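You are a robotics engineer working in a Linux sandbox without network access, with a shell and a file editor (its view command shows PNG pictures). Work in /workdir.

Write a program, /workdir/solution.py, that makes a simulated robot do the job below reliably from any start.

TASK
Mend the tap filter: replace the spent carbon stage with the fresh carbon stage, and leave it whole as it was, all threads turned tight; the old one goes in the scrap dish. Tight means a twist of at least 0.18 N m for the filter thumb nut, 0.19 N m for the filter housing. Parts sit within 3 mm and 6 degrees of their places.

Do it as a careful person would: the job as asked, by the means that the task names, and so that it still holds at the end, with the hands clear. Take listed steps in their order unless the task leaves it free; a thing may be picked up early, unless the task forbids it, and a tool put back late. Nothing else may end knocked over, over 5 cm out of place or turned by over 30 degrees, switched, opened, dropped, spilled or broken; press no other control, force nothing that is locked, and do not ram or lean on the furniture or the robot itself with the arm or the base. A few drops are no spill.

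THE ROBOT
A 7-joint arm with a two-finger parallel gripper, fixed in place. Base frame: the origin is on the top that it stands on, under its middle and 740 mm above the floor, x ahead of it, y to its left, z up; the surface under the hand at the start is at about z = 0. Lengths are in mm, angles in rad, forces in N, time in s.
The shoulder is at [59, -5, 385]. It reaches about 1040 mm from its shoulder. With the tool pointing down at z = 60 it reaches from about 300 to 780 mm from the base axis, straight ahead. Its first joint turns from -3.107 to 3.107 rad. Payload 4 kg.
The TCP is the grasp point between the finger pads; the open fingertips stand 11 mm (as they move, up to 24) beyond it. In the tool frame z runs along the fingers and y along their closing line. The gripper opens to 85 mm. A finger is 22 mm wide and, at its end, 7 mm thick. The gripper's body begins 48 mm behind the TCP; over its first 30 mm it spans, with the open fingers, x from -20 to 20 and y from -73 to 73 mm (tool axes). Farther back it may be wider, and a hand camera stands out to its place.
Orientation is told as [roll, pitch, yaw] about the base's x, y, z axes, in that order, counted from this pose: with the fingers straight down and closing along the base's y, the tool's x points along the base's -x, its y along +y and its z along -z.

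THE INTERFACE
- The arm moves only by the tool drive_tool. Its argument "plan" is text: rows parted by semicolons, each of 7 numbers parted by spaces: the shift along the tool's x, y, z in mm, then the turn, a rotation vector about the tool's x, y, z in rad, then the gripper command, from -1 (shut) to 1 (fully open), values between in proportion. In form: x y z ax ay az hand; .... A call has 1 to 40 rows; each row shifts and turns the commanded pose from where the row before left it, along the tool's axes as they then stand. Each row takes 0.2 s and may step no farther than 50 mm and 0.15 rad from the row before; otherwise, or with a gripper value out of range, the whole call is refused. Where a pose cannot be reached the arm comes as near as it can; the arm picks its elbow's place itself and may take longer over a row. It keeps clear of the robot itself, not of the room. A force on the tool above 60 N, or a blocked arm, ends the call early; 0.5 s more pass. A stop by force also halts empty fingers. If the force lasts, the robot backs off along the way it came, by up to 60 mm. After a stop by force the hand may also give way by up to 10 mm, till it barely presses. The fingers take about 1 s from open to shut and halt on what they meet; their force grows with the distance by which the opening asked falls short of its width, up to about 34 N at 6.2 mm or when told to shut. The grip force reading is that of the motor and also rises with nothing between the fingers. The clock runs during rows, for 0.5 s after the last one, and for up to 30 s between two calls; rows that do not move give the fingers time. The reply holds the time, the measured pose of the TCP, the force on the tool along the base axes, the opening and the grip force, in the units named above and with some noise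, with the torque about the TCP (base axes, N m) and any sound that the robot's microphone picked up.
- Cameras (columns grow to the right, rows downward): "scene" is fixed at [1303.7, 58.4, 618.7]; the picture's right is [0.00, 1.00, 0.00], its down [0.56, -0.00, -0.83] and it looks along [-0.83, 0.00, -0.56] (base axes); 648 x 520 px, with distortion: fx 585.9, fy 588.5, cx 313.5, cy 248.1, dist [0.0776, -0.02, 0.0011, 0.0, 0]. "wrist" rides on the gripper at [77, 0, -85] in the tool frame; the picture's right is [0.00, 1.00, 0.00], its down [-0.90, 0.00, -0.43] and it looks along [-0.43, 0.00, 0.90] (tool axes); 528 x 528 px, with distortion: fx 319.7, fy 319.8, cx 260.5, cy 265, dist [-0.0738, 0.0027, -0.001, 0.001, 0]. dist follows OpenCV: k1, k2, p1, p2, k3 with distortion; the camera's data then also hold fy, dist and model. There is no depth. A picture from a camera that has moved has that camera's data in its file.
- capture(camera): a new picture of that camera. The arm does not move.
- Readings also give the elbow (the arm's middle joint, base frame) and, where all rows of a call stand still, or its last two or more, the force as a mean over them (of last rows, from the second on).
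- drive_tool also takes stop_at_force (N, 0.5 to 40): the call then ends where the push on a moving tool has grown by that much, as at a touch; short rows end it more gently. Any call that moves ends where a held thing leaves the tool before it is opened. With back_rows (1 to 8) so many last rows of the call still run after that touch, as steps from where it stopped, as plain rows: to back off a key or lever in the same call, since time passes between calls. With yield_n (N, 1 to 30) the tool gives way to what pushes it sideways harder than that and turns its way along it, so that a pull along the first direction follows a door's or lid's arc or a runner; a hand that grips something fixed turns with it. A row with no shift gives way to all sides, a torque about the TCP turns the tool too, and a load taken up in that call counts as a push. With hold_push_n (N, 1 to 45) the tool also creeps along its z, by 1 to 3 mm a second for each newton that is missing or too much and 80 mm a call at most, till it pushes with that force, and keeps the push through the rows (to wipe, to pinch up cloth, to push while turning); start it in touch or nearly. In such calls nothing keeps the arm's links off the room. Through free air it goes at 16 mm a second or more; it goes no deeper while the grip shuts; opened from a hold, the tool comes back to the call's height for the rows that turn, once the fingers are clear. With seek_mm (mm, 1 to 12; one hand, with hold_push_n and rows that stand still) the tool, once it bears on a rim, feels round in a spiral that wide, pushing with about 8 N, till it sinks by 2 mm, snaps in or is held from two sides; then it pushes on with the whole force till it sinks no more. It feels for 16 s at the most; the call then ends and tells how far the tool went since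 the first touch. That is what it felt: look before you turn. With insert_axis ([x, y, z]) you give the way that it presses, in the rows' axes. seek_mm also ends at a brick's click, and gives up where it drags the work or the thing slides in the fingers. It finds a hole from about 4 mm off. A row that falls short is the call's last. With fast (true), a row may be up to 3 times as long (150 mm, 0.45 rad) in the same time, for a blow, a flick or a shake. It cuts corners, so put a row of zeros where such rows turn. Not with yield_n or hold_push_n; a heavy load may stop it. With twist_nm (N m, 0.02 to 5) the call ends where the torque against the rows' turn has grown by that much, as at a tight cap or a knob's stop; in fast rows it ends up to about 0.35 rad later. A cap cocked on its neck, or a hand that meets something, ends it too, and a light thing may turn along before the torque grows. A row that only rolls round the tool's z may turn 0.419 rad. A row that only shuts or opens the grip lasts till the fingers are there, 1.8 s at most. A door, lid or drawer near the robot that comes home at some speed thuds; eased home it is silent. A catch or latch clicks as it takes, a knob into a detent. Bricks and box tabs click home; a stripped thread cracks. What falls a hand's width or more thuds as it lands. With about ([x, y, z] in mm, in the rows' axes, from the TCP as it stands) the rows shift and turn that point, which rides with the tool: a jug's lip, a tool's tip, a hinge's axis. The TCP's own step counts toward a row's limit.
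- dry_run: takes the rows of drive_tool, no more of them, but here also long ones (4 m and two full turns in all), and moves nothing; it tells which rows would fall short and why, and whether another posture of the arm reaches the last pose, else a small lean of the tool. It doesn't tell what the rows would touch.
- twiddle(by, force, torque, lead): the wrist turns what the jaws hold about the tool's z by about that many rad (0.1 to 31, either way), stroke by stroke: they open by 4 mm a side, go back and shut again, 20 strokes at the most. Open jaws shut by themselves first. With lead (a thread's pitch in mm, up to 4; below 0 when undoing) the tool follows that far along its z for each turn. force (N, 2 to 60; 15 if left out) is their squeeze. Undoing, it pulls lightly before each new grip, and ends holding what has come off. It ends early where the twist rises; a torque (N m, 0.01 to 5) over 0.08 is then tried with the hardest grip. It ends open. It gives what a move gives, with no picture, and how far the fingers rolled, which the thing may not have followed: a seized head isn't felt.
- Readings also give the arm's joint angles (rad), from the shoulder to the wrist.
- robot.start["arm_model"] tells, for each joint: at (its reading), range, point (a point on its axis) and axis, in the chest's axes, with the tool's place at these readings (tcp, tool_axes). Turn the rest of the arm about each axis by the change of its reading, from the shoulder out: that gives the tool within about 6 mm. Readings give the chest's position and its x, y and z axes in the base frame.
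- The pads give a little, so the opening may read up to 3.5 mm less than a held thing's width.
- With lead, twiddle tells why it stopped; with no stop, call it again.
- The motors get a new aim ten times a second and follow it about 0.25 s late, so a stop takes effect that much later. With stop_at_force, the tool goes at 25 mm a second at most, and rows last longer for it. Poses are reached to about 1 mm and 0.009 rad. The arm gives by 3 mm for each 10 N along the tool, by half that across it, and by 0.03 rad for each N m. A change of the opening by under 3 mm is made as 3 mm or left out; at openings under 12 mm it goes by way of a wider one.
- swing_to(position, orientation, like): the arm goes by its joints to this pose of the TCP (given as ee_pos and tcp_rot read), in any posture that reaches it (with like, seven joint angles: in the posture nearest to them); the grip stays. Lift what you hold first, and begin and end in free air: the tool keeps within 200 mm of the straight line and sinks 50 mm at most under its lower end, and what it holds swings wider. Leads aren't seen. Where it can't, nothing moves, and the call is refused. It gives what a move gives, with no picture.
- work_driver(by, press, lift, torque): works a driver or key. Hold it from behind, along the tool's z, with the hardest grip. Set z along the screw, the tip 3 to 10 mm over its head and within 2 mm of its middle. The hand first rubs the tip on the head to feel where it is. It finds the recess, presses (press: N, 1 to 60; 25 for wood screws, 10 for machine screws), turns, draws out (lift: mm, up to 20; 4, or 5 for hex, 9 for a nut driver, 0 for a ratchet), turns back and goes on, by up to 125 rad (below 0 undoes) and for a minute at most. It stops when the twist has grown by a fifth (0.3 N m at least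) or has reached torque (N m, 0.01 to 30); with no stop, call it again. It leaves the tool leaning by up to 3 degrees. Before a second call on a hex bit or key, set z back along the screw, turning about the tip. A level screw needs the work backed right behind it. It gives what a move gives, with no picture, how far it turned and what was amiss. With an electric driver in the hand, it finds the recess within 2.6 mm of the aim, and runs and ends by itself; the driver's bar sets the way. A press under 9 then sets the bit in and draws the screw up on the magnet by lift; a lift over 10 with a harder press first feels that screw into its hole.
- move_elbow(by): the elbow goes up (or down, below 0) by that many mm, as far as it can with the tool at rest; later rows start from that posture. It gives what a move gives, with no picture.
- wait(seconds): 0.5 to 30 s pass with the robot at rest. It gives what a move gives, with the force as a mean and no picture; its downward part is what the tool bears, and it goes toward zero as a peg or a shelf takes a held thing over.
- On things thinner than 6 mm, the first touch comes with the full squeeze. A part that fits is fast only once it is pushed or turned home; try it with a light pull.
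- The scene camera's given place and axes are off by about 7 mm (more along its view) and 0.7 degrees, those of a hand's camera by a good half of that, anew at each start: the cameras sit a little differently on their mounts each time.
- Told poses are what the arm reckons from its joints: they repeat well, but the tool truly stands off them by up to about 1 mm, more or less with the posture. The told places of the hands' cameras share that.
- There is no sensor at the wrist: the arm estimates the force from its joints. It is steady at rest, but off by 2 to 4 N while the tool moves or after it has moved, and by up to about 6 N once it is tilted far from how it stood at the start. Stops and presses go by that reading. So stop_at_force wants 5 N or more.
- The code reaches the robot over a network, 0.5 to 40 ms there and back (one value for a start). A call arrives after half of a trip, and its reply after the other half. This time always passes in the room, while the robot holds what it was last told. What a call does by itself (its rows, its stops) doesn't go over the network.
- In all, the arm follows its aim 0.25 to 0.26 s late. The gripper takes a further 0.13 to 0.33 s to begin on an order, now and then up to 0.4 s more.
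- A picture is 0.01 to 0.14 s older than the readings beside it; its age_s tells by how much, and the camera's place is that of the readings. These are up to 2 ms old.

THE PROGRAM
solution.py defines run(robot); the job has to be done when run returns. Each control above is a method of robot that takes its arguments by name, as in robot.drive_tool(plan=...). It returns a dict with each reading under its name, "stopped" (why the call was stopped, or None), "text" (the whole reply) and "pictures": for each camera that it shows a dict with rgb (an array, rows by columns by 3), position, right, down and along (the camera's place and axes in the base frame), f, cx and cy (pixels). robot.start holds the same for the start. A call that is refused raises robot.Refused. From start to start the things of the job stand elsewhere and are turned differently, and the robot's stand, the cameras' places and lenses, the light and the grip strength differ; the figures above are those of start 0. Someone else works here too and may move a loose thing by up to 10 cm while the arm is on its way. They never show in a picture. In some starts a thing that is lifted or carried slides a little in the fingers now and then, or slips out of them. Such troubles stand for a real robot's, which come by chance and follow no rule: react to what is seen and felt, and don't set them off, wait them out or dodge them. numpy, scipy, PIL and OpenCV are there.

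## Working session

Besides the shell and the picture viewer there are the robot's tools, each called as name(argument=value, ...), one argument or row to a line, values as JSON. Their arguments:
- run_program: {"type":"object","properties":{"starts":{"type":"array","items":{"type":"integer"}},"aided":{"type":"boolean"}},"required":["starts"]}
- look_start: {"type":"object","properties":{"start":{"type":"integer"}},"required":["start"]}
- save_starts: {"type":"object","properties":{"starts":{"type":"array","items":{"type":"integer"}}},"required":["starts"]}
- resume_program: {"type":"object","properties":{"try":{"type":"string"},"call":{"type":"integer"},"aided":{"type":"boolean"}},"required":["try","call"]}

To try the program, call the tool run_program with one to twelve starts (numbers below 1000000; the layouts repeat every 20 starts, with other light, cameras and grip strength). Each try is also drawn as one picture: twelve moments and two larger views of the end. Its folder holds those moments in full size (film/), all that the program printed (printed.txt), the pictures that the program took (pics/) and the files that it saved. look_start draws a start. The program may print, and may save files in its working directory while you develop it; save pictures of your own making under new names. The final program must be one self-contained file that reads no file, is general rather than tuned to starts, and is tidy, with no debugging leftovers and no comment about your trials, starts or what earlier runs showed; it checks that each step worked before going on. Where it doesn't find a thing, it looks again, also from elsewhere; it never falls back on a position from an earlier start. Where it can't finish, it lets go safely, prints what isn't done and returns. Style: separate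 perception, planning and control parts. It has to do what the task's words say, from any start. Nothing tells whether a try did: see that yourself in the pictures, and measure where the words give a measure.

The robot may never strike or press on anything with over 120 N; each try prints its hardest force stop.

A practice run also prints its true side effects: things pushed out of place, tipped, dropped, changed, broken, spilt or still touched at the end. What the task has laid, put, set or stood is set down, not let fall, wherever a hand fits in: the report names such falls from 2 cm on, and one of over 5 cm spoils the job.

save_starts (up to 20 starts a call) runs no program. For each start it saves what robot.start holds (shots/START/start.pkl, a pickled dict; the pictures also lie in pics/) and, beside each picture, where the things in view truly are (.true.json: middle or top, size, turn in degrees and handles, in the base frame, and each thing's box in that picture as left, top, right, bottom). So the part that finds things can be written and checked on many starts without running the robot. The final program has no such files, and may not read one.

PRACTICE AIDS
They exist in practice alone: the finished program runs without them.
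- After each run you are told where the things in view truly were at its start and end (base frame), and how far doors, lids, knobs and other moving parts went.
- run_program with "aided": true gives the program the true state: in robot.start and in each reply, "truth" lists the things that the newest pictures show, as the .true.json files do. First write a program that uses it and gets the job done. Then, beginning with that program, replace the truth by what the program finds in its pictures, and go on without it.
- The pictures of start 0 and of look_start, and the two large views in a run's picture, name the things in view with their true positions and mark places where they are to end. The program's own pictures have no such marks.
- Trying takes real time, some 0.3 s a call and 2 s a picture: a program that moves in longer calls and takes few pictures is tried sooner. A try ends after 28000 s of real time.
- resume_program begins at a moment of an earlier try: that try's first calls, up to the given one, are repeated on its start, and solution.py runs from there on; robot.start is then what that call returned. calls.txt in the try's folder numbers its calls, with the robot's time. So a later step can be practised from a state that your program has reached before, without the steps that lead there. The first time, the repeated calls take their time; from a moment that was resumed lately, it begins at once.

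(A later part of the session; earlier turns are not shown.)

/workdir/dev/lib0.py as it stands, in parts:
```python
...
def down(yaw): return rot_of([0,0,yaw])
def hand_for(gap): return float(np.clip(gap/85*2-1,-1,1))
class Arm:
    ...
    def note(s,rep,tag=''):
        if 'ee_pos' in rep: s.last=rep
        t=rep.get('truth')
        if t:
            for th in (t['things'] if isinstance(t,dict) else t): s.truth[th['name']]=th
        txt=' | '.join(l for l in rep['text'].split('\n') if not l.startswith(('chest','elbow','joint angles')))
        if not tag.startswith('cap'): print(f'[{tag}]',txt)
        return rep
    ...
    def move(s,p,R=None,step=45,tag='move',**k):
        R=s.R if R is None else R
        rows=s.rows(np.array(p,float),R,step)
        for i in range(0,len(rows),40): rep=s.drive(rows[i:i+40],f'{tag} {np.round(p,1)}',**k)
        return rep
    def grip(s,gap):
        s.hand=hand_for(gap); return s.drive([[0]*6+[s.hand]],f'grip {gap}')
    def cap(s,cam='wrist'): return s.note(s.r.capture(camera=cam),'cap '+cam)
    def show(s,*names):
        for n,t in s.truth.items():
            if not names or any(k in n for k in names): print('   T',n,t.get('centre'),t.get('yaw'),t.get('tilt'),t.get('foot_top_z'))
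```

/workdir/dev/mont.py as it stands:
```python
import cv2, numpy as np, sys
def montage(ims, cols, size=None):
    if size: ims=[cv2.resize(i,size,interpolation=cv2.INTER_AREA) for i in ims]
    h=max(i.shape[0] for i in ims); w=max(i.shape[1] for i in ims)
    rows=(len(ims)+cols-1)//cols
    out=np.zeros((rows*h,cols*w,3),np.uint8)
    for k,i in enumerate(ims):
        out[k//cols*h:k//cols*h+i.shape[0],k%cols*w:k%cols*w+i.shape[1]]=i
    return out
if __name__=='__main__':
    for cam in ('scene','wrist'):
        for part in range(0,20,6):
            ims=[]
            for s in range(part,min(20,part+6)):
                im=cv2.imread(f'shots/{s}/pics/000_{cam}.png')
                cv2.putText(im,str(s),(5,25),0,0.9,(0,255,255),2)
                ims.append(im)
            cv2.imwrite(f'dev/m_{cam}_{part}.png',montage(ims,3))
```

```bash
cd /workdir; cat > dev/pr.sh <<'E'
#!/bin/bash
sed -e "s/| joints allow a turn about the tool's z of/| jt/; s/wrist_torque/tq/; s/finger_gap/gap/; s/grasp_force/gf/; s/time_s/t/; s/ee_pos/p/; s/tcp_rot/r/; s/ft_force/F/; s/mean force/mF/" $1/printed.txt
E
chmod +x dev/pr.sh; dev/pr.sh runs/004_start0 | head -18;  python3 -c "
import cv2,glob
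from dev.mont import montage
f=sorted(glob.glob('runs/004_start0/pics/*wrist.png'))
print(f)
f=f[-11:]
cv2.imwrite('dev/z.png',montage([cv2.imread(x) for x in [f[i] for i in (0,3,4,5,6,8)]],3))"
```

```text
[start] t: 107.5 | p: [495.6, 160.6, 160.3] | r: [0.014, -0.004, 0.882] | F: [-0.4, -1.1, -1.7] | tq: [0.13, 0.0, -0.03] | gap: 36.0 | gf: 34.0 | fingers rolled: -12.566 | strokes: 5 | stopped: it has come off its thread and is still held
[] t: 108.5 | p: [495.4, 160.5, 160.1] | r: [0.014, -0.004, 0.882] | F: [-0.4, -1.1, -1.7] | mF: [-0.38, -1.11, -1.69] | tq: [0.11, 0.03, -0.03] | gap: 36.0 | gf: 33.9
[move [495. 160. 280.]] t: 111.5 | p: [495.0, 159.6, 279.6] | r: [-0.003, 0.002, 0.881] | F: [0.9, -0.9, -2.0] | tq: [0.29, 0.05, 0.11] | gap: 36.0 | gf: 33.5 | jt: [6.283, -0.349]
   T filter housing [495.0, 159.0, 214.0] 123.0 1 [155.0, 274.0]
[] t: 113.0 | p: [494.9, 159.8, 279.5] | r: [-0.005, 0.004, 0.881] | F: [0.5, -1.0, -2.1] | mF: [0.56, -1.01, -2.12] | tq: [0.25, -0.02, 0.08] | gap: 36.0 | gf: 33.8
[move [470   0 280]] t: 115.4 | p: [470.1, 0.3, 279.5] | r: [0.002, 0.002, 0.002] | F: [0.1, 0.7, -0.9] | tq: [-0.02, -0.11, 0.02] | gap: 36.0 | gf: 34.0 | jt: [6.283, -1.047]
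   T filter housing [469.0, 0.0, 214.0] 73.0 1 [155.0, 273.0]
[move [470   0 140]] t: 117.3 | p: [469.5, 0.2, 139.9] | r: [0.002, 0.002, 0.003] | F: [0.6, -0.3, -0.9] | tq: [0.11, -0.06, 0.05] | gap: 36.0 | gf: 33.9 | jt: [6.283, -1.047]
[move [470   0 115]] t: 119.5 | p: [470.5, -0.5, 124.1] | r: [0.002, 0.004, 0.003] | F: [0.2, -1.0, -0.5] | tq: [0.01, 0.03, -0.02] | gap: 35.6 | gf: 34.1 | jt: [6.283, -1.047] | stopped in row 8: the force on the tool changed by as much as was asked; the commanded pose now lies on the row's line, as far along as the tool got
   T filter housing [470.0, -1.0, 59.0] 73.0 1 [0.0, 118.0]
[grip 60] t: 120.8 | p: [470.5, -0.5, 124.1] | r: [0.002, 0.004, 0.003] | F: [0.6, -0.9, -1.0] | mF: [0.47, -0.97, -0.9] | tq: [-0.02, -0.01, -0.05] | gap: 60.8 | gf: 0.0 | jt: [6.283, -1.047]
[move [470   0 280]] t: 122.1 | p: [469.2, 0.5, 280.1] | r: [0.002, 0.002, 0.002] | F: [1.0, -1.2, -1.0] | tq: [0.33, -0.03, 0.02] | gap: 60.8 | gf: 0.1 | jt: [6.283, -1.047]
   T filter housing [469.0, -2.0, 59.0] 73.0 0 [0.0, 117.0]
[move [495. 160. 280.]] t: 124.1 | p: [495.9, 160.8, 280.3] | r: [0.004, -0.002, 0.874] | F: [-1.2, -0.5, -1.0] | tq: [0.14, -0.2, 0.02] | gap: 60.8 | gf: 0.0 | jt: [6.283, -0.349]
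[move [495. 160. 190.]] t: 125.4 | p: [494.7, 158.6, 189.6] | r: [-0.004, -0.003, 0.881] | F: [0.5, -1.1, 0.6] | tq: [0.06, 0.08, 0.05] | gap: 60.8 | gf: 0.1 | jt: [6.283, -0.349]
[move [495. 160. 150.]] t: 126.1 | p: [495.4, 160.2, 150.6] | r: [0.0, 0.0, 0.883] | F: [0.1, -0.5, -0.4] | tq: [-0.09, -0.06, -0.03] | gap: 60.8 | gf: 0.0 | jt: [6.283, -0.349]
[grip 50] t: 127.3 | p: [495.1, 160.1, 150.7] | r: [0.0, 0.0, 0.883] | F: [-0.2, -0.2, -0.8] | mF: [-0.22, -0.24, -0.81] | tq: [-0.18, -0.13, -0.03] | gap: 50.8 | gf: 0.0 | jt: [6.283, -0.349]
[move [495. 160. 121.]] t: 128.4 | p: [495.1, 160.1, 121.0] | r: [0.002, 0.002, 0.883] | F: [-0.1, -0.3, -0.4] | tq: [0.03, -0.15, -0.05] | gap: 50.8 | gf: 0.2 | jt: [6.283, -0.349]
['runs/004_start0/pics/023_wrist.png', 'runs/004_start0/pics/027_wrist.png', 'runs/004_start0/pics/031_wrist.png', 'runs/004_start0/pics/034_wrist.png', 'runs/004_start0/pics/036_wrist.png', 'runs/004_start0/pics/038_wrist.png', 'runs/004_start0/pics/041_wrist.png', 'runs/004_start0/pics/045_wrist.png', 'runs/004_start0/pics/047_wrist.png', 'runs/004_start0/pics/050_wrist.png', 'runs/004_start0/pics/053_wrist.png']
```

View /workdir/dev/z.png

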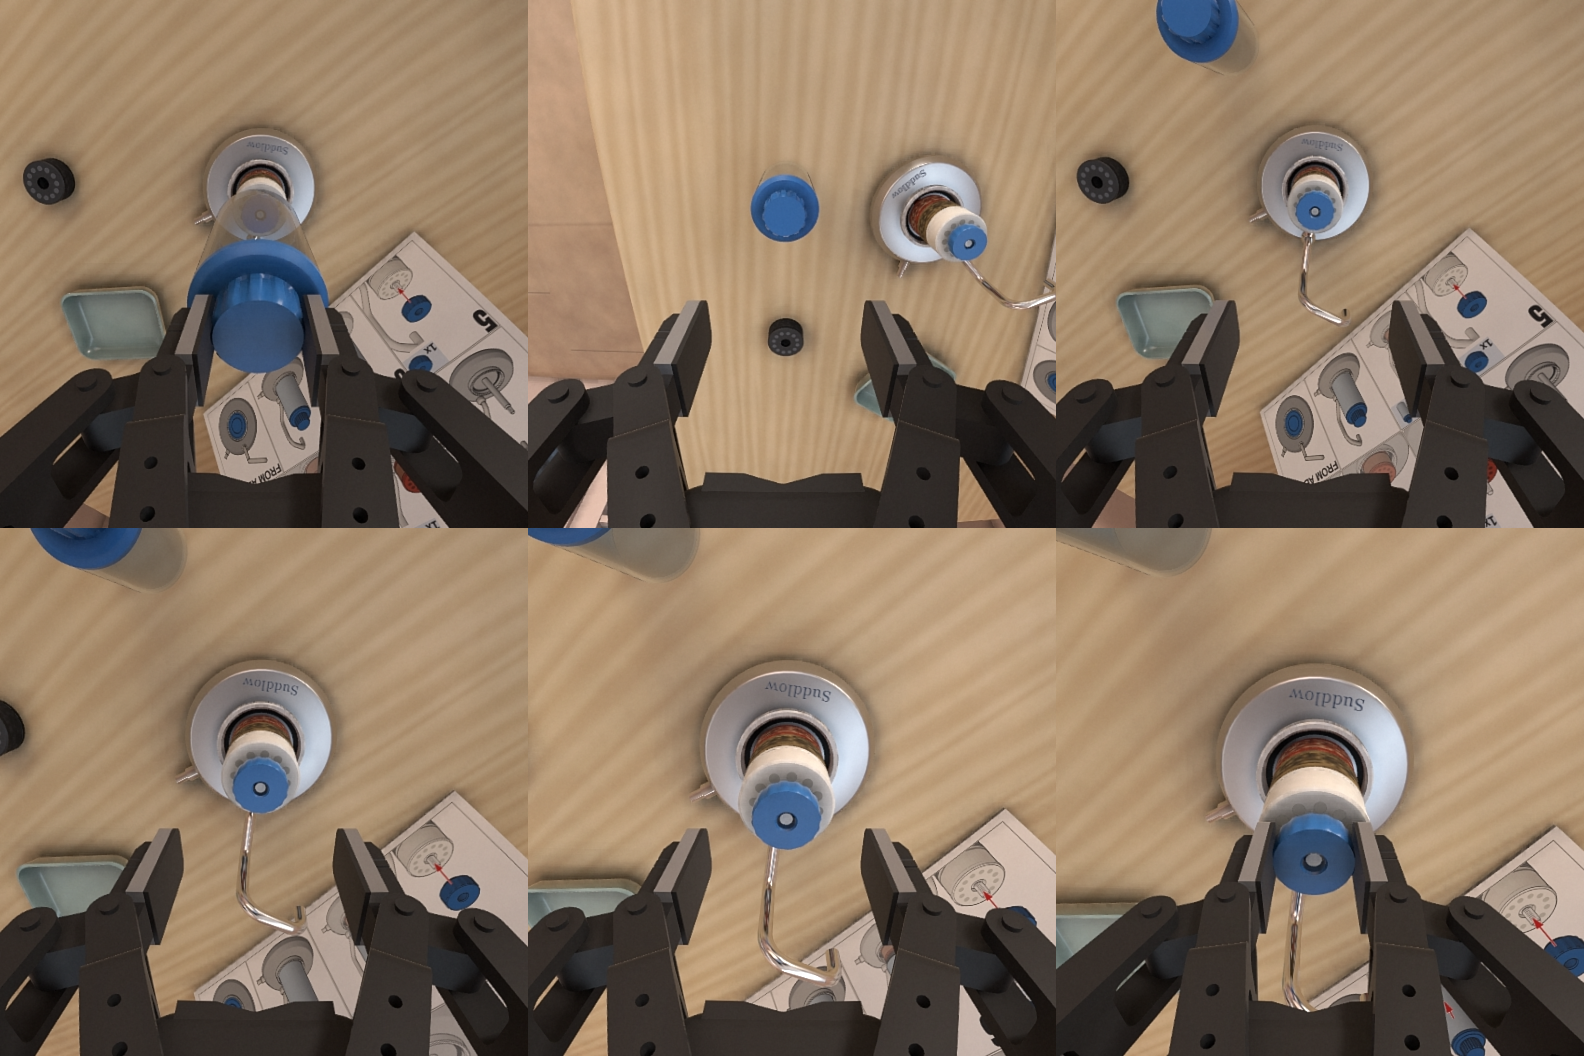

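```bash
cd /workdir; cat runs/004_start0/calls.txt | tail -8; cat > dev/e3.py <<'E'
def run(robot):
    a=Arm(robot); a.hand=hand_for(48)
    c=np.array([495.,160])
    for i in range(6):
        rep=a.note(robot.twiddle(by=-30.0,force=30,lead=-1.25),'twiddle')
        a.cap(); a.show('nut')
        if rep['stopped']: break
    a.hand=-1
    R=down(0.88)
    a.move([c[0],c[1],170],R,step=10); a.cap(); a.cap('scene'); a.show('nut')
    a.move([560,40,170],R); a.move([560,40,40],R)
    a.move([560,40,15],step=3,stop_at_force=6); a.show('nut')
    a.grip(50); a.move([560,40,60]); a.cap(); a.move([560,40,170]); a.cap()
    a.move([c[0],c[1],170],R); a.cap(); a.grip(66)
    a.move([c[0],c[1],130],R); a.cap()
    a.move([c[0],c[1],98],R,step=10); a.cap()
    a.grip(0); a.cap()
    a.move([c[0],c[1],170],R,step=6); a.cap(); a.cap('scene'); a.show('stage')
    a.move([390,60,170],R); a.move([390,60,45],R)
    a.move([390,60,15],step=3,stop_at_force=6); a.show('sed')
    a.grip(66); a.move([390,60,70]); a.cap(); a.move([390,60,170]); a.cap()
    a.move([c[0],c[1],170],R); a.cap()
    a.move([c[0],c[1],120],R); a.cap()
    a.move([c[0],c[1],74],R,step=10); a.cap()
    a.grip(0); a.cap()
    a.move([c[0],c[1],170],R,step=6); a.cap(); a.cap('scene'); a.show('stage')
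    a.move([758,174,170],R); a.move([758,174,50],R)
    a.move([758,174,15],step=3,stop_at_force=6); a.show('spent')
    a.grip(66); a.move([758,174,170]); a.cap()
    a.move([c[0],c[1],170],R); a.cap()
    a.move([c[0],c[1],120],R); a.cap(); a.cap('scene')
    a.show()
E
cat dev/lib0.py dev/e3.py > solution.py
```

```text
39 128.5 s capture
40 130.3 s drive_tool
41 130.3 s capture
42 168.6 s twiddle
43 168.6 s capture
44 242.1 s twiddle
45 242.1 s capture
46 242.2 s capture
```

resume_program(
  try="runs/004_start0",
  call=44,
  aided=true,
)

```text
start 0: the program ran to its end; ended at 398 s after 58 calls; force stops 0; side effects: none; picture: runs/005_start0/film.png
truly, at the start (base frame, mm): filter foot middle [514.0, 173.0, 62.0], turned -48.0 degrees; mineral stage middle [495.0, 160.0, 36.0], turned -48.0 degrees; fresh carbon stage middle [672.0, -2.0, 12.0], turned -101.0 degrees; sediment stage middle [495.0, 160.0, 84.0], turned -48.0 degrees; filter thumb nut middle [495.0, 160.0, 103.0], turned -48.0 degrees; filter housing middle [495.0, 160.0, 83.0], turned -48.0 degrees; spent carbon stage middle [495.0, 160.0, 60.0], turned -48.0 degrees; filter scrap top [758.0, 174.0, 5.0], turned -36.0 degrees; leaflet middle [577.0, 444.0, 133.0], turned 9.0 degrees
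truly, at the end (base frame, mm): filter foot middle [623.0, 184.0, 62.0], turned -2.0 degrees; mineral stage middle [619.0, 162.0, 36.0], turned -2.0 degrees; fresh carbon stage middle [672.0, -2.0, 12.0], turned -101.0 degrees; sediment stage middle [390.0, 61.0, 12.0], turned -48.0 degrees; filter thumb nut middle [560.0, 41.0, 8.0], turned -40.0 degrees; filter housing middle [469.0, -2.0, 59.0], turned 73.0 degrees; spent carbon stage middle [619.0, 162.0, 60.0], turned 5.0 degrees; filter scrap top [770.0, 181.0, 5.0], turned -43.0 degrees; leaflet middle [577.0, 444.0, 133.0], turned 9.0 degrees; scrap dish middle [770.0, 181.0, 13.0], turned -43.0 degrees
0.12, 0.03, 0.02] | finger_gap: 0.0 | grasp_force: 27.0 | out of reach, approached as far as the arm can: row 2 (row 2: joint 7 at its end (1 is at the shoulder); short by 3.0 mm and 0.0 rad) | joints allow a turn about the tool's z of: [6.109, 0.0]
[move [758 174  15]] time_s: 392.4 | ee_pos: [655.5, 164.9, 141.6] | tcp_rot: [0.002, 0.0, 0.862] | ft_force: [0.8, 0.6, -0.5] | wrist_torque: [-0.12, 0.11, 0.06] | finger_gap: 0.0 | grasp_force: 27.0 | out of reach, approached as far as the arm can: row 2 (row 2: joint 7 at its end (1 is at the shoulder); short by 3.0 mm and 0.0 rad) | joints allow a turn about the tool's z of: [6.109, 0.0]
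   T spent carbon stage [619.0, 162.0, 60.0] 5.0 0 [48.0, 72.0]
[grip 66] time_s: 394.3 | ee_pos: [655.5, 164.9, 141.5] | tcp_rot: [0.002, 0.0, 0.862] | ft_force: [0.7, 0.5, -0.5] | mean force: [0.74, 0.58, -0.52] | wrist_torque: [-0.12, 0.12, 0.05] | finger_gap: 66.3 | grasp_force: 0.0 | joints allow a turn about the tool's z of: [6.109, 0.0]
[move [758 174 170]] time_s: 395.0 | ee_pos: [656.6, 163.7, 141.4] | tcp_rot: [0.002, 0.0, 0.853] | ft_force: [-0.3, -0.6, 0.8] | wrist_torque: [0.06, -0.05, -0.01] | finger_gap: 66.3 | grasp_force: 0.1 | out of reach, approached as far as the arm can: row 1 (row 1: joint 7 at its end (1 is at the shoulder); short by 34.0 mm and 0.0 rad) | joints allow a turn about the tool's z of: [6.109, 0.0]
[move [495. 160. 170.]] time_s: 396.4 | ee_pos: [494.6, 159.5, 169.3] | tcp_rot: [-0.012, -0.004, 0.88] | ft_force: [1.3, 0.1, -1.6] | wrist_torque: [-0.02, 0.06, 0.0] | finger_gap: 66.3 | grasp_force: 0.0 | joints allow a turn about the tool's z of: [6.283, -0.349]
[move [495. 160. 120.]] time_s: 397.5 | ee_pos: [494.5, 160.5, 120.1] | tcp_rot: [0.005, 0.0, 0.88] | ft_force: [-0.1, -0.5, 0.5] | wrist_torque: [-0.01, -0.15, 0.01] | finger_gap: 66.3 | grasp_force: 0.1 | joints allow a turn about the tool's z of: [6.283, -0.349]
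   T filter foot [623.0, 184.0, 62.0] -2.0 0 [0.0, 125.0]
   T mineral stage [619.0, 162.0, 36.0] -2.0 0 [24.0, 48.0]
   T fresh carbon stage [672.0, -2.0, 12.0] -101.0 0 [0.0, 24.0]
   T sediment stage [390.0, 61.0, 12.0] -48.0 0 [0.0, 24.0]
   T filter thumb nut [560.0, 41.0, 8.0] -40.0 0 [0.0, 15.0]
   T filter housing [469.0, -2.0, 59.0] 73.0 0 [0.0, 117.0]
   T spent carbon stage [619.0, 162.0, 60.0] 5.0 0 [48.0, 72.0]
   T filter scrap None -43.0 None None
   T scrap dish [770.0, 181.0, 13.0] -43.0 0 [0.0, 25.0]
   T leaflet [577.0, 444.0, 133.0] 9.0 0 [0.0, 265.0]
```

```bash
cd /workdir; dev/pr.sh runs/005_start0 | grep -v "^\[move.*170\]" | cut -c1-260; ls runs/005_start0/pics/*.png | xargs -n1 basename | tr '\n' ' '
```

```text
[start] t: 242.1 | p: [495.4, 160.8, 126.3] | r: [-0.01, -0.004, 0.876] | F: [-1.1, -0.4, -1.5] | mF: [-1.11, -0.36, -1.48] | tq: [0.02, -0.37, 0.07] | gap: 47.7 | gf: 0.1 | fingers rolled: -12.566 | strokes: 5
[twiddle] t: 314.8 | p: [495.9, 160.4, 129.4] | r: [0.009, -0.007, 0.873] | F: [-0.7, 0.1, 0.7] | mF: [-0.77, 0.08, 0.71] | tq: [-0.05, -0.2, -0.01] | gap: 47.1 | gf: 0.1 | fingers rolled: -12.566 | strokes: 5
   T filter thumb nut [495.0, 160.0, 110.0] -41.0 0 [102.0, 117.0]
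[twiddle] t: 351.6 | p: [495.9, 160.4, 135.6] | r: [0.007, 0.002, 0.871] | F: [-1.6, -0.8, -1.7] | tq: [0.1, -0.26, 0.05] | gap: 30.7 | gf: 33.8 | fingers rolled: -6.283 | strokes: 3 | stopped: it has come off its thread and is still held
   T filter thumb nut [495.0, 160.0, 116.0] -41.0 0 [109.0, 124.0]
[move [495. 160. 170.]] t: 352.9 | p: [495.2, 159.5, 170.1] | r: [0.007, 0.0, 0.881] | F: [0.2, 0.5, -0.8] | tq: [-0.2, -0.01, -0.26] | gap: 30.7 | gf: 33.8 | jt: [6.283, -0.349]
   T filter thumb nut [495.0, 159.0, 151.0] -40.0 0 [143.0, 158.0]
[move [560  40  40]] t: 356.2 | p: [561.2, 41.5, 40.1] | r: [-0.005, -0.004, 0.883] | F: [-0.3, -0.6, 0.0] | tq: [0.12, -0.18, 0.01] | gap: 30.7 | gf: 33.4 | jt: [6.283, 0.0]
[move [560  40  15]] t: 358.2 | p: [560.0, 40.5, 26.9] | r: [-0.002, -0.005, 0.881] | F: [0.1, 0.2, 1.1] | tq: [0.02, -0.07, 0.04] | gap: 30.7 | gf: 33.9 | jt: [6.283, 0.0] | stopped in row 7: the force on the tool changed by as much as was asked; the commande
   T filter thumb nut [560.0, 41.0, 8.0] -40.0 1 [0.0, 15.0]
[grip 50] t: 360.2 | p: [560.0, 39.3, 26.8] | r: [-0.002, -0.005, 0.881] | F: [-0.4, 0.7, 0.1] | mF: [0.16, 0.24, 0.59] | tq: [-0.1, -0.24, -0.1] | gap: 49.9 | gf: 0.1 | jt: [6.283, 0.0]
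[move [560  40  60]] t: 361.0 | p: [560.0, 40.0, 60.0] | r: [-0.002, -0.007, 0.881] | F: [-0.2, 0.0, 0.2] | tq: [0.06, -0.09, -0.06] | gap: 49.9 | gf: 0.0 | jt: [6.283, 0.0]
[move [495. 160. 170.]] t: 363.6 | p: [495.4, 159.6, 169.2] | r: [-0.004, 0.009, 0.88] | F: [-0.2, -0.6, 0.0] | tq: [0.11, -0.19, -0.15] | gap: 49.9 | gf: 0.0 | jt: [6.283, -0.349]
[grip 66] t: 364.8 | p: [495.4, 159.8, 169.1] | r: [-0.002, 0.009, 0.881] | F: [0.1, 0.5, -0.5] | mF: [0.14, 0.35, -0.5] | tq: [-0.18, -0.17, -0.09] | gap: 66.0 | gf: 0.0 | jt: [6.283, -0.349]
[move [495. 160. 130.]] t: 365.5 | p: [494.3, 160.3, 129.9] | r: [0.005, -0.007, 0.881] | F: [-0.3, -0.2, 0.4] | tq: [0.11, -0.13, 0.03] | gap: 66.0 | gf: 0.1 | jt: [6.283, -0.349]
[move [495. 160.  98.]] t: 366.8 | p: [495.5, 159.5, 97.6] | r: [0.0, -0.001, 0.88] | F: [-0.3, -0.8, 0.5] | tq: [0.16, -0.11, 0.1] | gap: 66.0 | gf: 0.1 | jt: [6.283, -0.349]
[grip 0] t: 368.7 | p: [495.4, 159.5, 97.9] | r: [-0.002, -0.001, 0.88] | F: [0.1, -1.2, 0.6] | mF: [-0.05, -1.11, 0.58] | tq: [0.18, -0.09, 0.09] | gap: 47.7 | gf: 32.9 | jt: [6.283, -0.349]
[move [495. 160. 170.]] t: 371.8 | p: [495.9, 159.2, 169.6] | r: [-0.002, -0.001, 0.88] | F: [0.0, -1.0, -2.0] | tq: [0.19, -0.13, -0.01] | gap: 47.7 | gf: 33.1 | jt: [6.283, -0.349]
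   T mineral stage [495.0, 160.0, 36.0] -48.0 0 [24.0, 48.0]
   T fresh carbon stage [672.0, -2.0, 12.0] -101.0 0 [0.0, 24.0]
   T sediment stage [496.0, 160.0, 156.0] -48.0 0 [144.0, 168.0]
   T spent carbon stage [495.0, 160.0, 60.0] -48.0 0 [48.0, 72.0]
[move [390  60  45]] t: 374.6 | p: [389.7, 59.1, 44.7] | r: [-0.002, 0.002, 0.88] | F: [-0.6, -0.6, -0.4] | tq: [0.05, -0.18, -0.06] | gap: 47.7 | gf: 33.0 | jt: [5.411, -0.524]
[move [390  60  15]] t: 376.7 | p: [389.9, 60.8, 25.6] | r: [-0.002, 0.002, 0.88] | F: [-0.6, -1.3, 0.4] | tq: [0.11, -0.05, 0.16] | gap: 47.7 | gf: 33.0 | jt: [5.411, -0.698] | stopped in row 8: the force on the tool changed by as much as was asked; the comma
   T sediment stage [390.0, 61.0, 12.0] -48.0 0 [0.0, 24.0]
[grip 66] t: 378.1 | p: [390.0, 60.8, 25.5] | r: [-0.002, 0.002, 0.88] | F: [-0.4, -1.5, -0.1] | mF: [-0.44, -1.45, -0.05] | tq: [0.1, -0.02, 0.14] | gap: 66.3 | gf: 0.0 | jt: [5.411, -0.698]
[move [390  60  70]] t: 379.0 | p: [389.7, 58.8, 70.6] | r: [-0.004, 0.0, 0.881] | F: [-0.2, -0.6, 0.0] | tq: [0.16, -0.1, -0.03] | gap: 66.3 | gf: 0.1 | jt: [6.283, -0.524]
[move [495. 160. 170.]] t: 381.5 | p: [495.6, 160.9, 168.6] | r: [0.005, 0.009, 0.88] | F: [0.1, -0.7, -0.9] | tq: [0.19, -0.05, 0.02] | gap: 66.3 | gf: 0.1 | jt: [6.283, -0.349]
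[move [495. 160. 120.]] t: 382.6 | p: [495.5, 159.8, 120.7] | r: [0.002, -0.007, 0.88] | F: [-1.2, -0.1, 0.2] | tq: [-0.03, -0.21, 0.01] | gap: 66.3 | gf: 0.1 | jt: [6.283, -0.349]
[move [495. 160.  74.]] t: 384.1 | p: [495.1, 159.3, 74.0] | r: [-0.005, 0.002, 0.88] | F: [-0.7, -1.4, 0.2] | tq: [0.1, -0.23, 0.08] | gap: 66.3 | gf: 0.1 | jt: [6.283, -0.349]
[grip 0] t: 386.0 | p: [495.0, 159.3, 74.1] | r: [-0.005, 0.002, 0.88] | F: [-0.4, -0.9, 0.9] | mF: [-0.47, -0.93, 0.8] | tq: [0.03, -0.24, 0.03] | gap: 47.7 | gf: 33.3 | jt: [6.283, -0.349]
[move [495. 160. 170.]] t: 387.8 | p: [495.3, 159.5, 115.9] | r: [-0.005, 0.0, 0.88] | F: [-0.5, -0.5, -1.1] | tq: [0.08, -0.15, 0.02] | gap: 35.6 | gf: 0.8 | jt: [6.283, -0.349] | stopped in row 7: the held thing left the tool; the commanded pose is now the m
   T mineral stage [495.0, 160.0, 36.0] -48.0 0 [24.0, 48.0]
   T fresh carbon stage [672.0, -2.0, 12.0] -101.0 0 [0.0, 24.0]
   T sediment stage [390.0, 61.0, 12.0] -48.0 0 [0.0, 24.0]
   T spent carbon stage [495.0, 160.0, 60.0] -43.0 0 [48.0, 72.0]
[move [758 174  50]] t: 390.6 | p: [652.2, 167.1, 147.0] | r: [0.0, -0.002, 0.871] | F: [-0.7, 0.2, 0.8] | tq: [-0.13, -0.19, 0.07] | gap: 0.0 | gf: 28.0 | out of reach, approached as far as the arm can: row 1 (row 1: joint 7 at its end (1 is at the shoulder);
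[move [758 174  15]] t: 391.5 | p: [653.9, 165.6, 144.4] | r: [0.002, 0.0, 0.862] | F: [0.5, 0.5, 0.5] | tq: [-0.12, 0.03, 0.02] | gap: 0.0 | gf: 27.0 | out of reach, approached as far as the arm can: row 2 (row 2: joint 7 at its end (1 is at the shoulder); sh
[move [758 174  15]] t: 392.4 | p: [655.5, 164.9, 141.6] | r: [0.002, 0.0, 0.862] | F: [0.8, 0.6, -0.5] | tq: [-0.12, 0.11, 0.06] | gap: 0.0 | gf: 27.0 | out of reach, approached as far as the arm can: row 2 (row 2: joint 7 at its end (1 is at the shoulder); s
   T spent carbon stage [619.0, 162.0, 60.0] 5.0 0 [48.0, 72.0]
[grip 66] t: 394.3 | p: [655.5, 164.9, 141.5] | r: [0.002, 0.0, 0.862] | F: [0.7, 0.5, -0.5] | mF: [0.74, 0.58, -0.52] | tq: [-0.12, 0.12, 0.05] | gap: 66.3 | gf: 0.0 | jt: [6.109, 0.0]
[move [495. 160. 170.]] t: 396.4 | p: [494.6, 159.5, 169.3] | r: [-0.012, -0.004, 0.88] | F: [1.3, 0.1, -1.6] | tq: [-0.02, 0.06, 0.0] | gap: 66.3 | gf: 0.0 | jt: [6.283, -0.349]
[move [495. 160. 120.]] t: 397.5 | p: [494.5, 160.5, 120.1] | r: [0.005, 0.0, 0.88] | F: [-0.1, -0.5, 0.5] | tq: [-0.01, -0.15, 0.01] | gap: 66.3 | gf: 0.1 | jt: [6.283, -0.349]
   T filter foot [623.0, 184.0, 62.0] -2.0 0 [0.0, 125.0]
   T mineral stage [619.0, 162.0, 36.0] -2.0 0 [24.0, 48.0]
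   T fresh carbon stage [672.0, -2.0, 12.0] -101.0 0 [0.0, 24.0]
   T sediment stage [390.0, 61.0, 12.0] -48.0 0 [0.0, 24.0]
   T filter thumb nut [560.0, 41.0, 8.0] -40.0 0 [0.0, 15.0]
   T filter housing [469.0, -2.0, 59.0] 73.0 0 [0.0, 117.0]
   T spent carbon stage [619.0, 162.0, 60.0] 5.0 0 [48.0, 72.0]
   T filter scrap None -43.0 None None
   T scrap dish [770.0, 181.0, 13.0] -43.0 0 [0.0, 25.0]
   T leaflet [577.0, 444.0, 133.0] 9.0 0 [0.0, 265.0]
058_wrist.png 061_wrist.png 063_wrist.png 064_scene.png 070_wrist.png 072_wrist.png 074_wrist.png 077_wrist.png 079_wrist.png 081_wrist.png 084_wrist.png 085_scene.png 091_wrist.png 093_wrist.png 095_wrist.png 097_wrist.png 099_wrist.png 101_wrist.png 103_wrist.png 104_scene.png 111_wrist.png 113_wrist.png 115_wrist.png 116_scene.png 
```

```bash
cd /workdir; python3 -c "
import cv2,glob
from dev.mont import montage
f=['063','074','081','084','095','097','101','103','111']
cv2.imwrite('dev/z.png',montage([cv2.imread(f'runs/005_start0/pics/{x}_wrist.png') for x in f],3))"; grep -o "stopped in row 7: the held.*" runs/005_start0/printed.txt
```

```text
stopped in row 7: the held thing left the tool; the commanded pose is now the measured one
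```

View /workdir/dev/z.png

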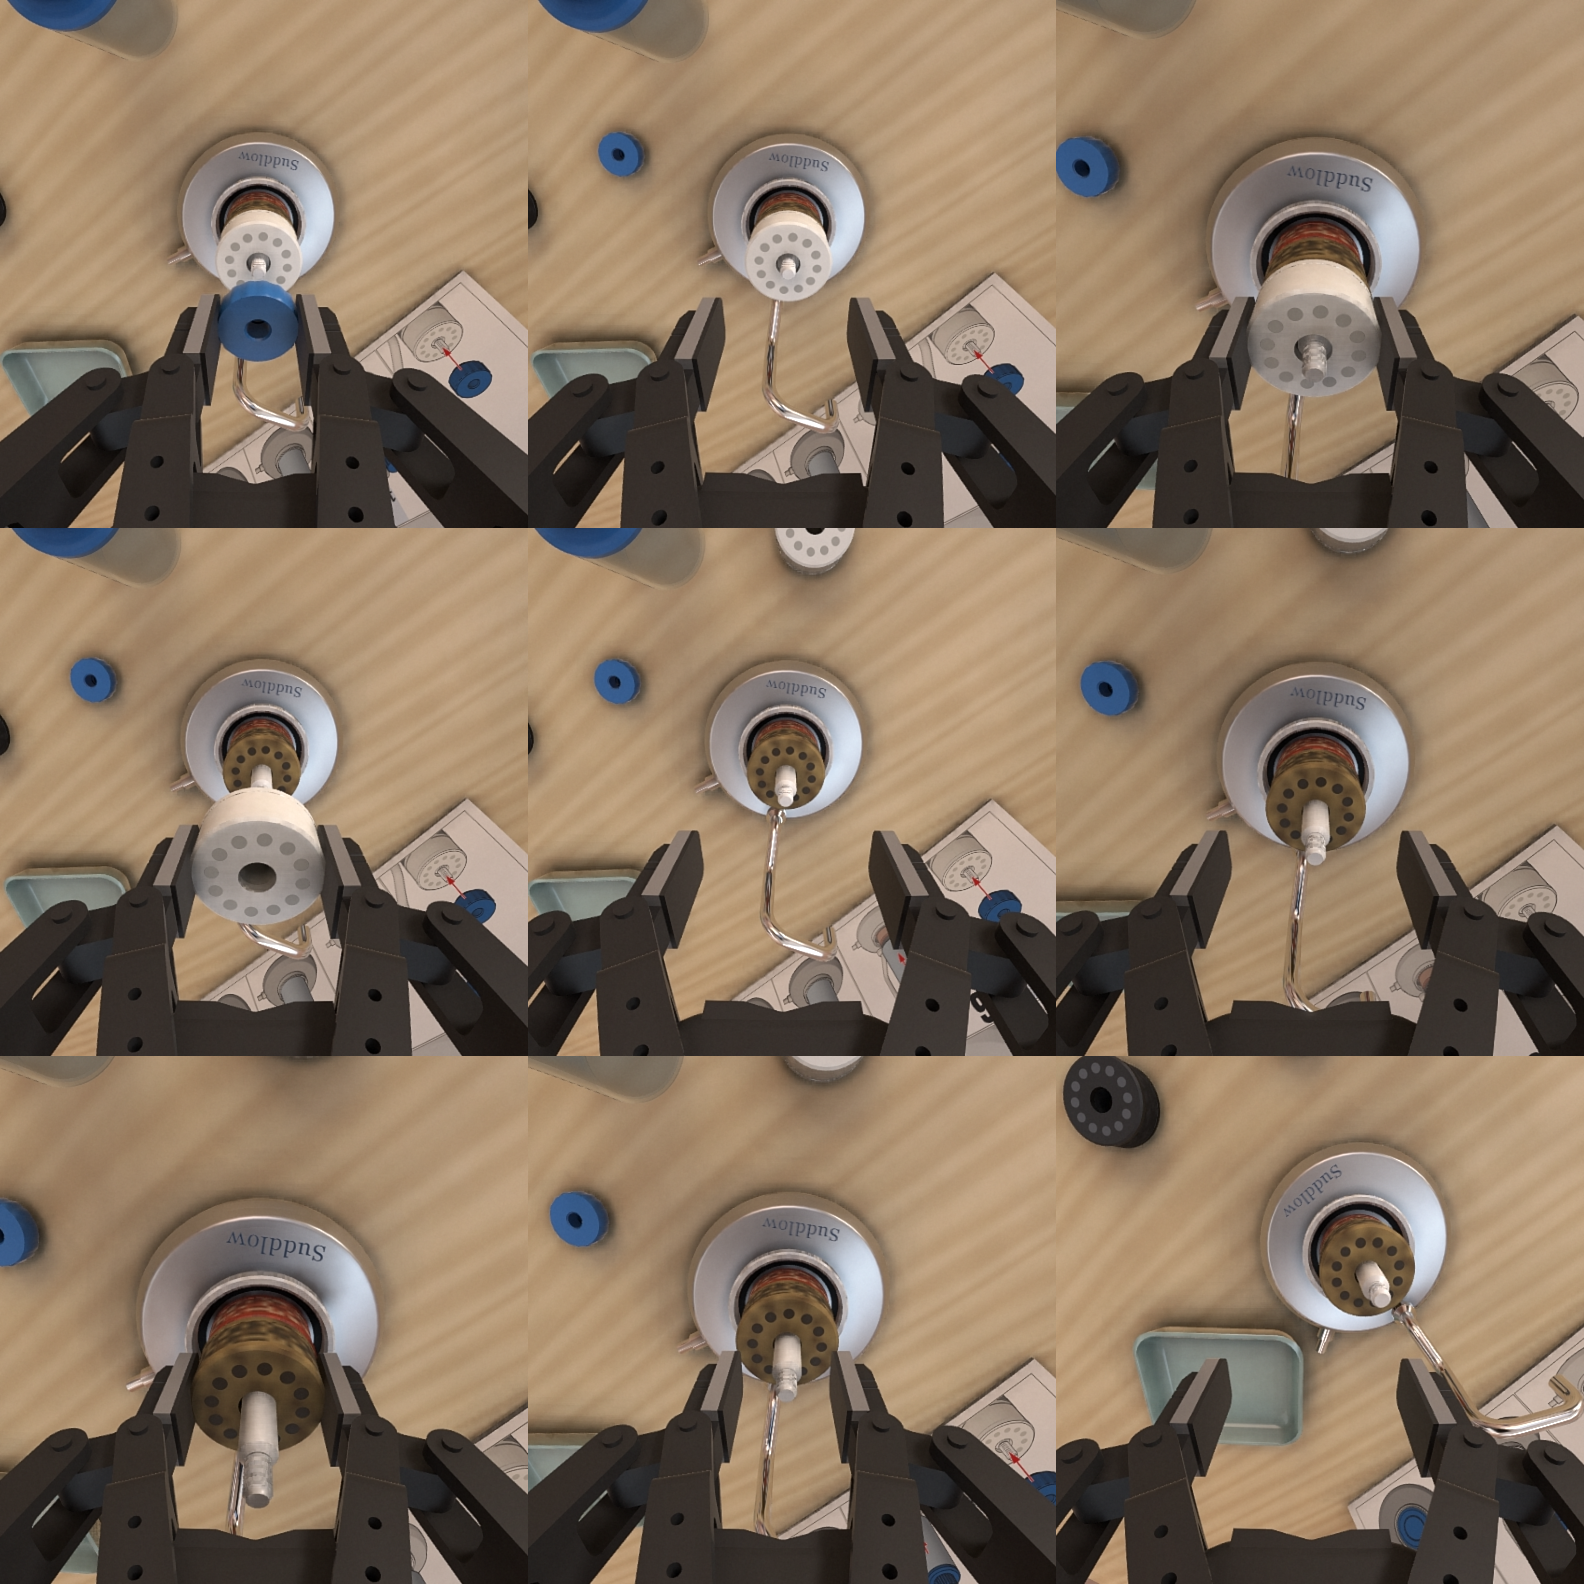

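```bash
cd /workdir; grep -n "38[3-8]\.[0-9] s" runs/005_start0/calls.txt
cat > dev/e4.py <<'E'
def servo(a,p,R,tol=0.3):
    for i in range(4):
        a.move(p,R,tag='servo')
        e=np.linalg.norm(a.p-p); er=np.linalg.norm(Rot.from_matrix(a.R.T@R).as_rotvec())
        if e<tol and er<0.003: break
def run(robot):
    a=Arm(robot); a.hand=-1
    c=np.array([495.,160]); R=down(0.88)
    for i in range(3):
        rep=a.move([c[0],c[1],170],R,step=6)
        if not rep['stopped']: break
        a.grip(66); servo(a,np.array([*c,100]),R); a.move([*c,74],R,step=10); a.grip(0)
    a.cap(); a.show('spent')
    R2=down(0.2)
    a.move([758,174,170],R2); print(a.last['joint angles']); a.move([758,174,50],R2)
    a.move([758,174,15],step=3,stop_at_force=6); a.cap(); a.show('spent')
    a.grip(60); a.move([758,174,170]); a.cap()
    a.move([672,-2,170],down(0)); a.cap(); a.grip(70); a.move([672,-2,70]); a.cap(); servo(a,np.array([672,-2,26.]),down(0)); a.grip(0); a.cap()
    rep=a.move([672,-2,170],step=15); a.cap()
    a.move([*c,170],R); a.cap(); print(a.last['joint angles'])
    servo(a,np.array([*c,145]),R); a.cap(); a.show('fresh')
    a.move([*c,65],R,step=4,stop_at_force=6); a.cap(); a.show('fresh','foot')
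    a.grip(66); a.move([*c,170],R)
    a.move([390,61,170],R); servo(a,np.array([390,61,26.]),R); a.grip(0); a.move([390,61,170],R,step=15); a.move([*c,170],R)
    servo(a,np.array([c[0]+2,c[1],145]),R); a.cap(); a.show('sedi')
    a.move([c[0]+2,c[1],90],R,step=4,stop_at_force=6); a.cap(); a.show('sedi','foot')
    a.grip(66); a.move([*c,170],R); a.cap(); a.show('sedi','foot')
    R3=down(0.5)
    a.move([560,41,170],R3); a.grip(55); a.move([560,41,50],R3); servo(a,np.array([560,41,25.]),R3); a.grip(0); a.cap()
    a.move([560,41,170],R3,step=15); a.move([*c,170],R); servo(a,np.array([*c,142.]),R); a.cap(); a.show('nut')
    a.move([*c,115],R,step=2,stop_at_force=5); a.cap(); a.show('nut','foot')
E
cat dev/lib0.py dev/e4.py > solution.py
```

```text
84:84 384.1 s drive_tool
85:85 384.2 s capture
86:86 386.0 s drive_tool
87:87 386.0 s capture
88:88 387.8 s drive_tool
89:89 387.8 s capture
90:90 387.8 s capture
```

resume_program(
  try="runs/005_start0",
  call=87,
  aided=true,
)

```text
start 0: the program ran to its end; ended at 458 s after 69 calls; force stops 0; side effects: filter nut is still touched; picture: runs/006_start0/film.png
truly, at the start (base frame, mm): filter foot middle [514.0, 173.0, 62.0], turned -48.0 degrees; mineral stage middle [495.0, 160.0, 36.0], turned -48.0 degrees; fresh carbon stage middle [672.0, -2.0, 12.0], turned -101.0 degrees; sediment stage middle [495.0, 160.0, 84.0], turned -48.0 degrees; filter thumb nut middle [495.0, 160.0, 103.0], turned -48.0 degrees; filter housing middle [495.0, 160.0, 83.0], turned -48.0 degrees; spent carbon stage middle [495.0, 160.0, 60.0], turned -48.0 degrees; filter scrap top [758.0, 174.0, 5.0], turned -36.0 degrees; leaflet middle [577.0, 444.0, 133.0], turned 9.0 degrees
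truly, at the end (base frame, mm): filter foot middle [514.0, 173.0, 62.0], turned -48.0 degrees; mineral stage middle [495.0, 160.0, 36.0], turned -48.0 degrees; fresh carbon stage middle [495.0, 160.0, 60.0], turned -50.0 degrees; sediment stage middle [495.0, 160.0, 84.0], turned -50.0 degrees; filter thumb nut middle [493.0, 157.0, 116.0], turned -18.0 degrees; filter housing middle [469.0, -2.0, 59.0], turned 72.0 degrees; spent carbon stage middle [760.0, 174.0, 17.0], turned -87.0 degrees; filter scrap top [758.0, 174.0, 5.0], turned -36.0 degrees; leaflet middle [577.0, 444.0, 133.0], turned 9.0 degrees; scrap dish middle [758.0, 174.0, 13.0], turned -36.0 degrees
 | ee_pos: [562.9, 42.3, 32.8] | tcp_rot: [-0.004, 0.014, 0.506] | ft_force: [-2.5, -4.7, 49.8] | mean force: [-2.65, -4.97, 48.76] | wrist_torque: [-1.21, 3.14, 0.3] | finger_gap: 31.6 | grasp_force: 33.9 | joints allow a turn about the tool's z of: [6.283, -0.524]
[move [560  41 170]] time_s: 452.2 | ee_pos: [546.6, 34.5, 141.1] | tcp_rot: [-0.002, -0.086, 0.485] | ft_force: [-0.4, -0.7, 0.3] | wrist_torque: [0.13, -0.15, 0.1] | finger_gap: 31.6 | grasp_force: 34.0 | joints allow a turn about the tool's z of: [6.283, -0.524]
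[move [495. 160. 170.]] time_s: 453.5 | ee_pos: [494.7, 161.0, 170.5] | tcp_rot: [-0.005, 0.002, 0.88] | ft_force: [0.1, 0.0, -0.4] | wrist_torque: [-0.1, -0.18, 0.04] | finger_gap: 31.6 | grasp_force: 33.5 | joints allow a turn about the tool's z of: [6.283, -0.349]
[servo [495. 160. 142.]] time_s: 454.3 | ee_pos: [495.1, 159.2, 141.7] | tcp_rot: [0.002, -0.005, 0.878] | ft_force: [-1.4, -1.0, 0.5] | wrist_torque: [0.04, -0.25, 0.16] | finger_gap: 31.6 | grasp_force: 33.5 | joints allow a turn about the tool's z of: [6.283, -0.349]
[servo [495. 160. 142.]] time_s: 455.0 | ee_pos: [494.6, 160.8, 141.8] | tcp_rot: [0.004, -0.004, 0.88] | ft_force: [-1.1, -1.1, -0.2] | wrist_torque: [0.17, -0.38, 0.13] | finger_gap: 31.6 | grasp_force: 33.7 | joints allow a turn about the tool's z of: [6.283, -0.349]
[servo [495. 160. 142.]] time_s: 455.7 | ee_pos: [494.6, 159.7, 141.8] | tcp_rot: [-0.002, 0.004, 0.877] | ft_force: [-0.1, 0.1, 0.0] | wrist_torque: [-0.06, -0.11, 0.0] | finger_gap: 31.6 | grasp_force: 33.9 | joints allow a turn about the tool's z of: [6.283, -0.349]
[servo [495. 160. 142.]] time_s: 456.4 | ee_pos: [495.7, 159.7, 141.4] | tcp_rot: [-0.002, 0.003, 0.887] | ft_force: [-0.3, -0.3, -1.8] | wrist_torque: [0.1, -0.22, 0.03] | finger_gap: 31.6 | grasp_force: 33.9 | joints allow a turn about the tool's z of: [6.283, -0.349]
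   T filter thumb nut [493.0, 157.0, 116.0] -18.0 1 [109.0, 124.0]
[move [495. 160. 115.]] time_s: 457.6 | ee_pos: [495.7, 159.7, 141.1] | tcp_rot: [-0.002, 0.003, 0.887] | ft_force: [-1.2, -1.3, -0.4] | wrist_torque: [0.17, -0.25, -0.01] | finger_gap: 31.6 | grasp_force: 33.9 | joints allow a turn about the tool's z of: [6.283, -0.349] | stopped in row 3: the force on the tool changed by as much as was asked; the commanded pose now lies on the row's line, as far along as the tool got
   T filter foot [514.0, 173.0, 62.0] -48.0 0 [0.0, 125.0]
   T filter thumb nut [493.0, 157.0, 116.0] -18.0 1 [108.0, 123.0]
```

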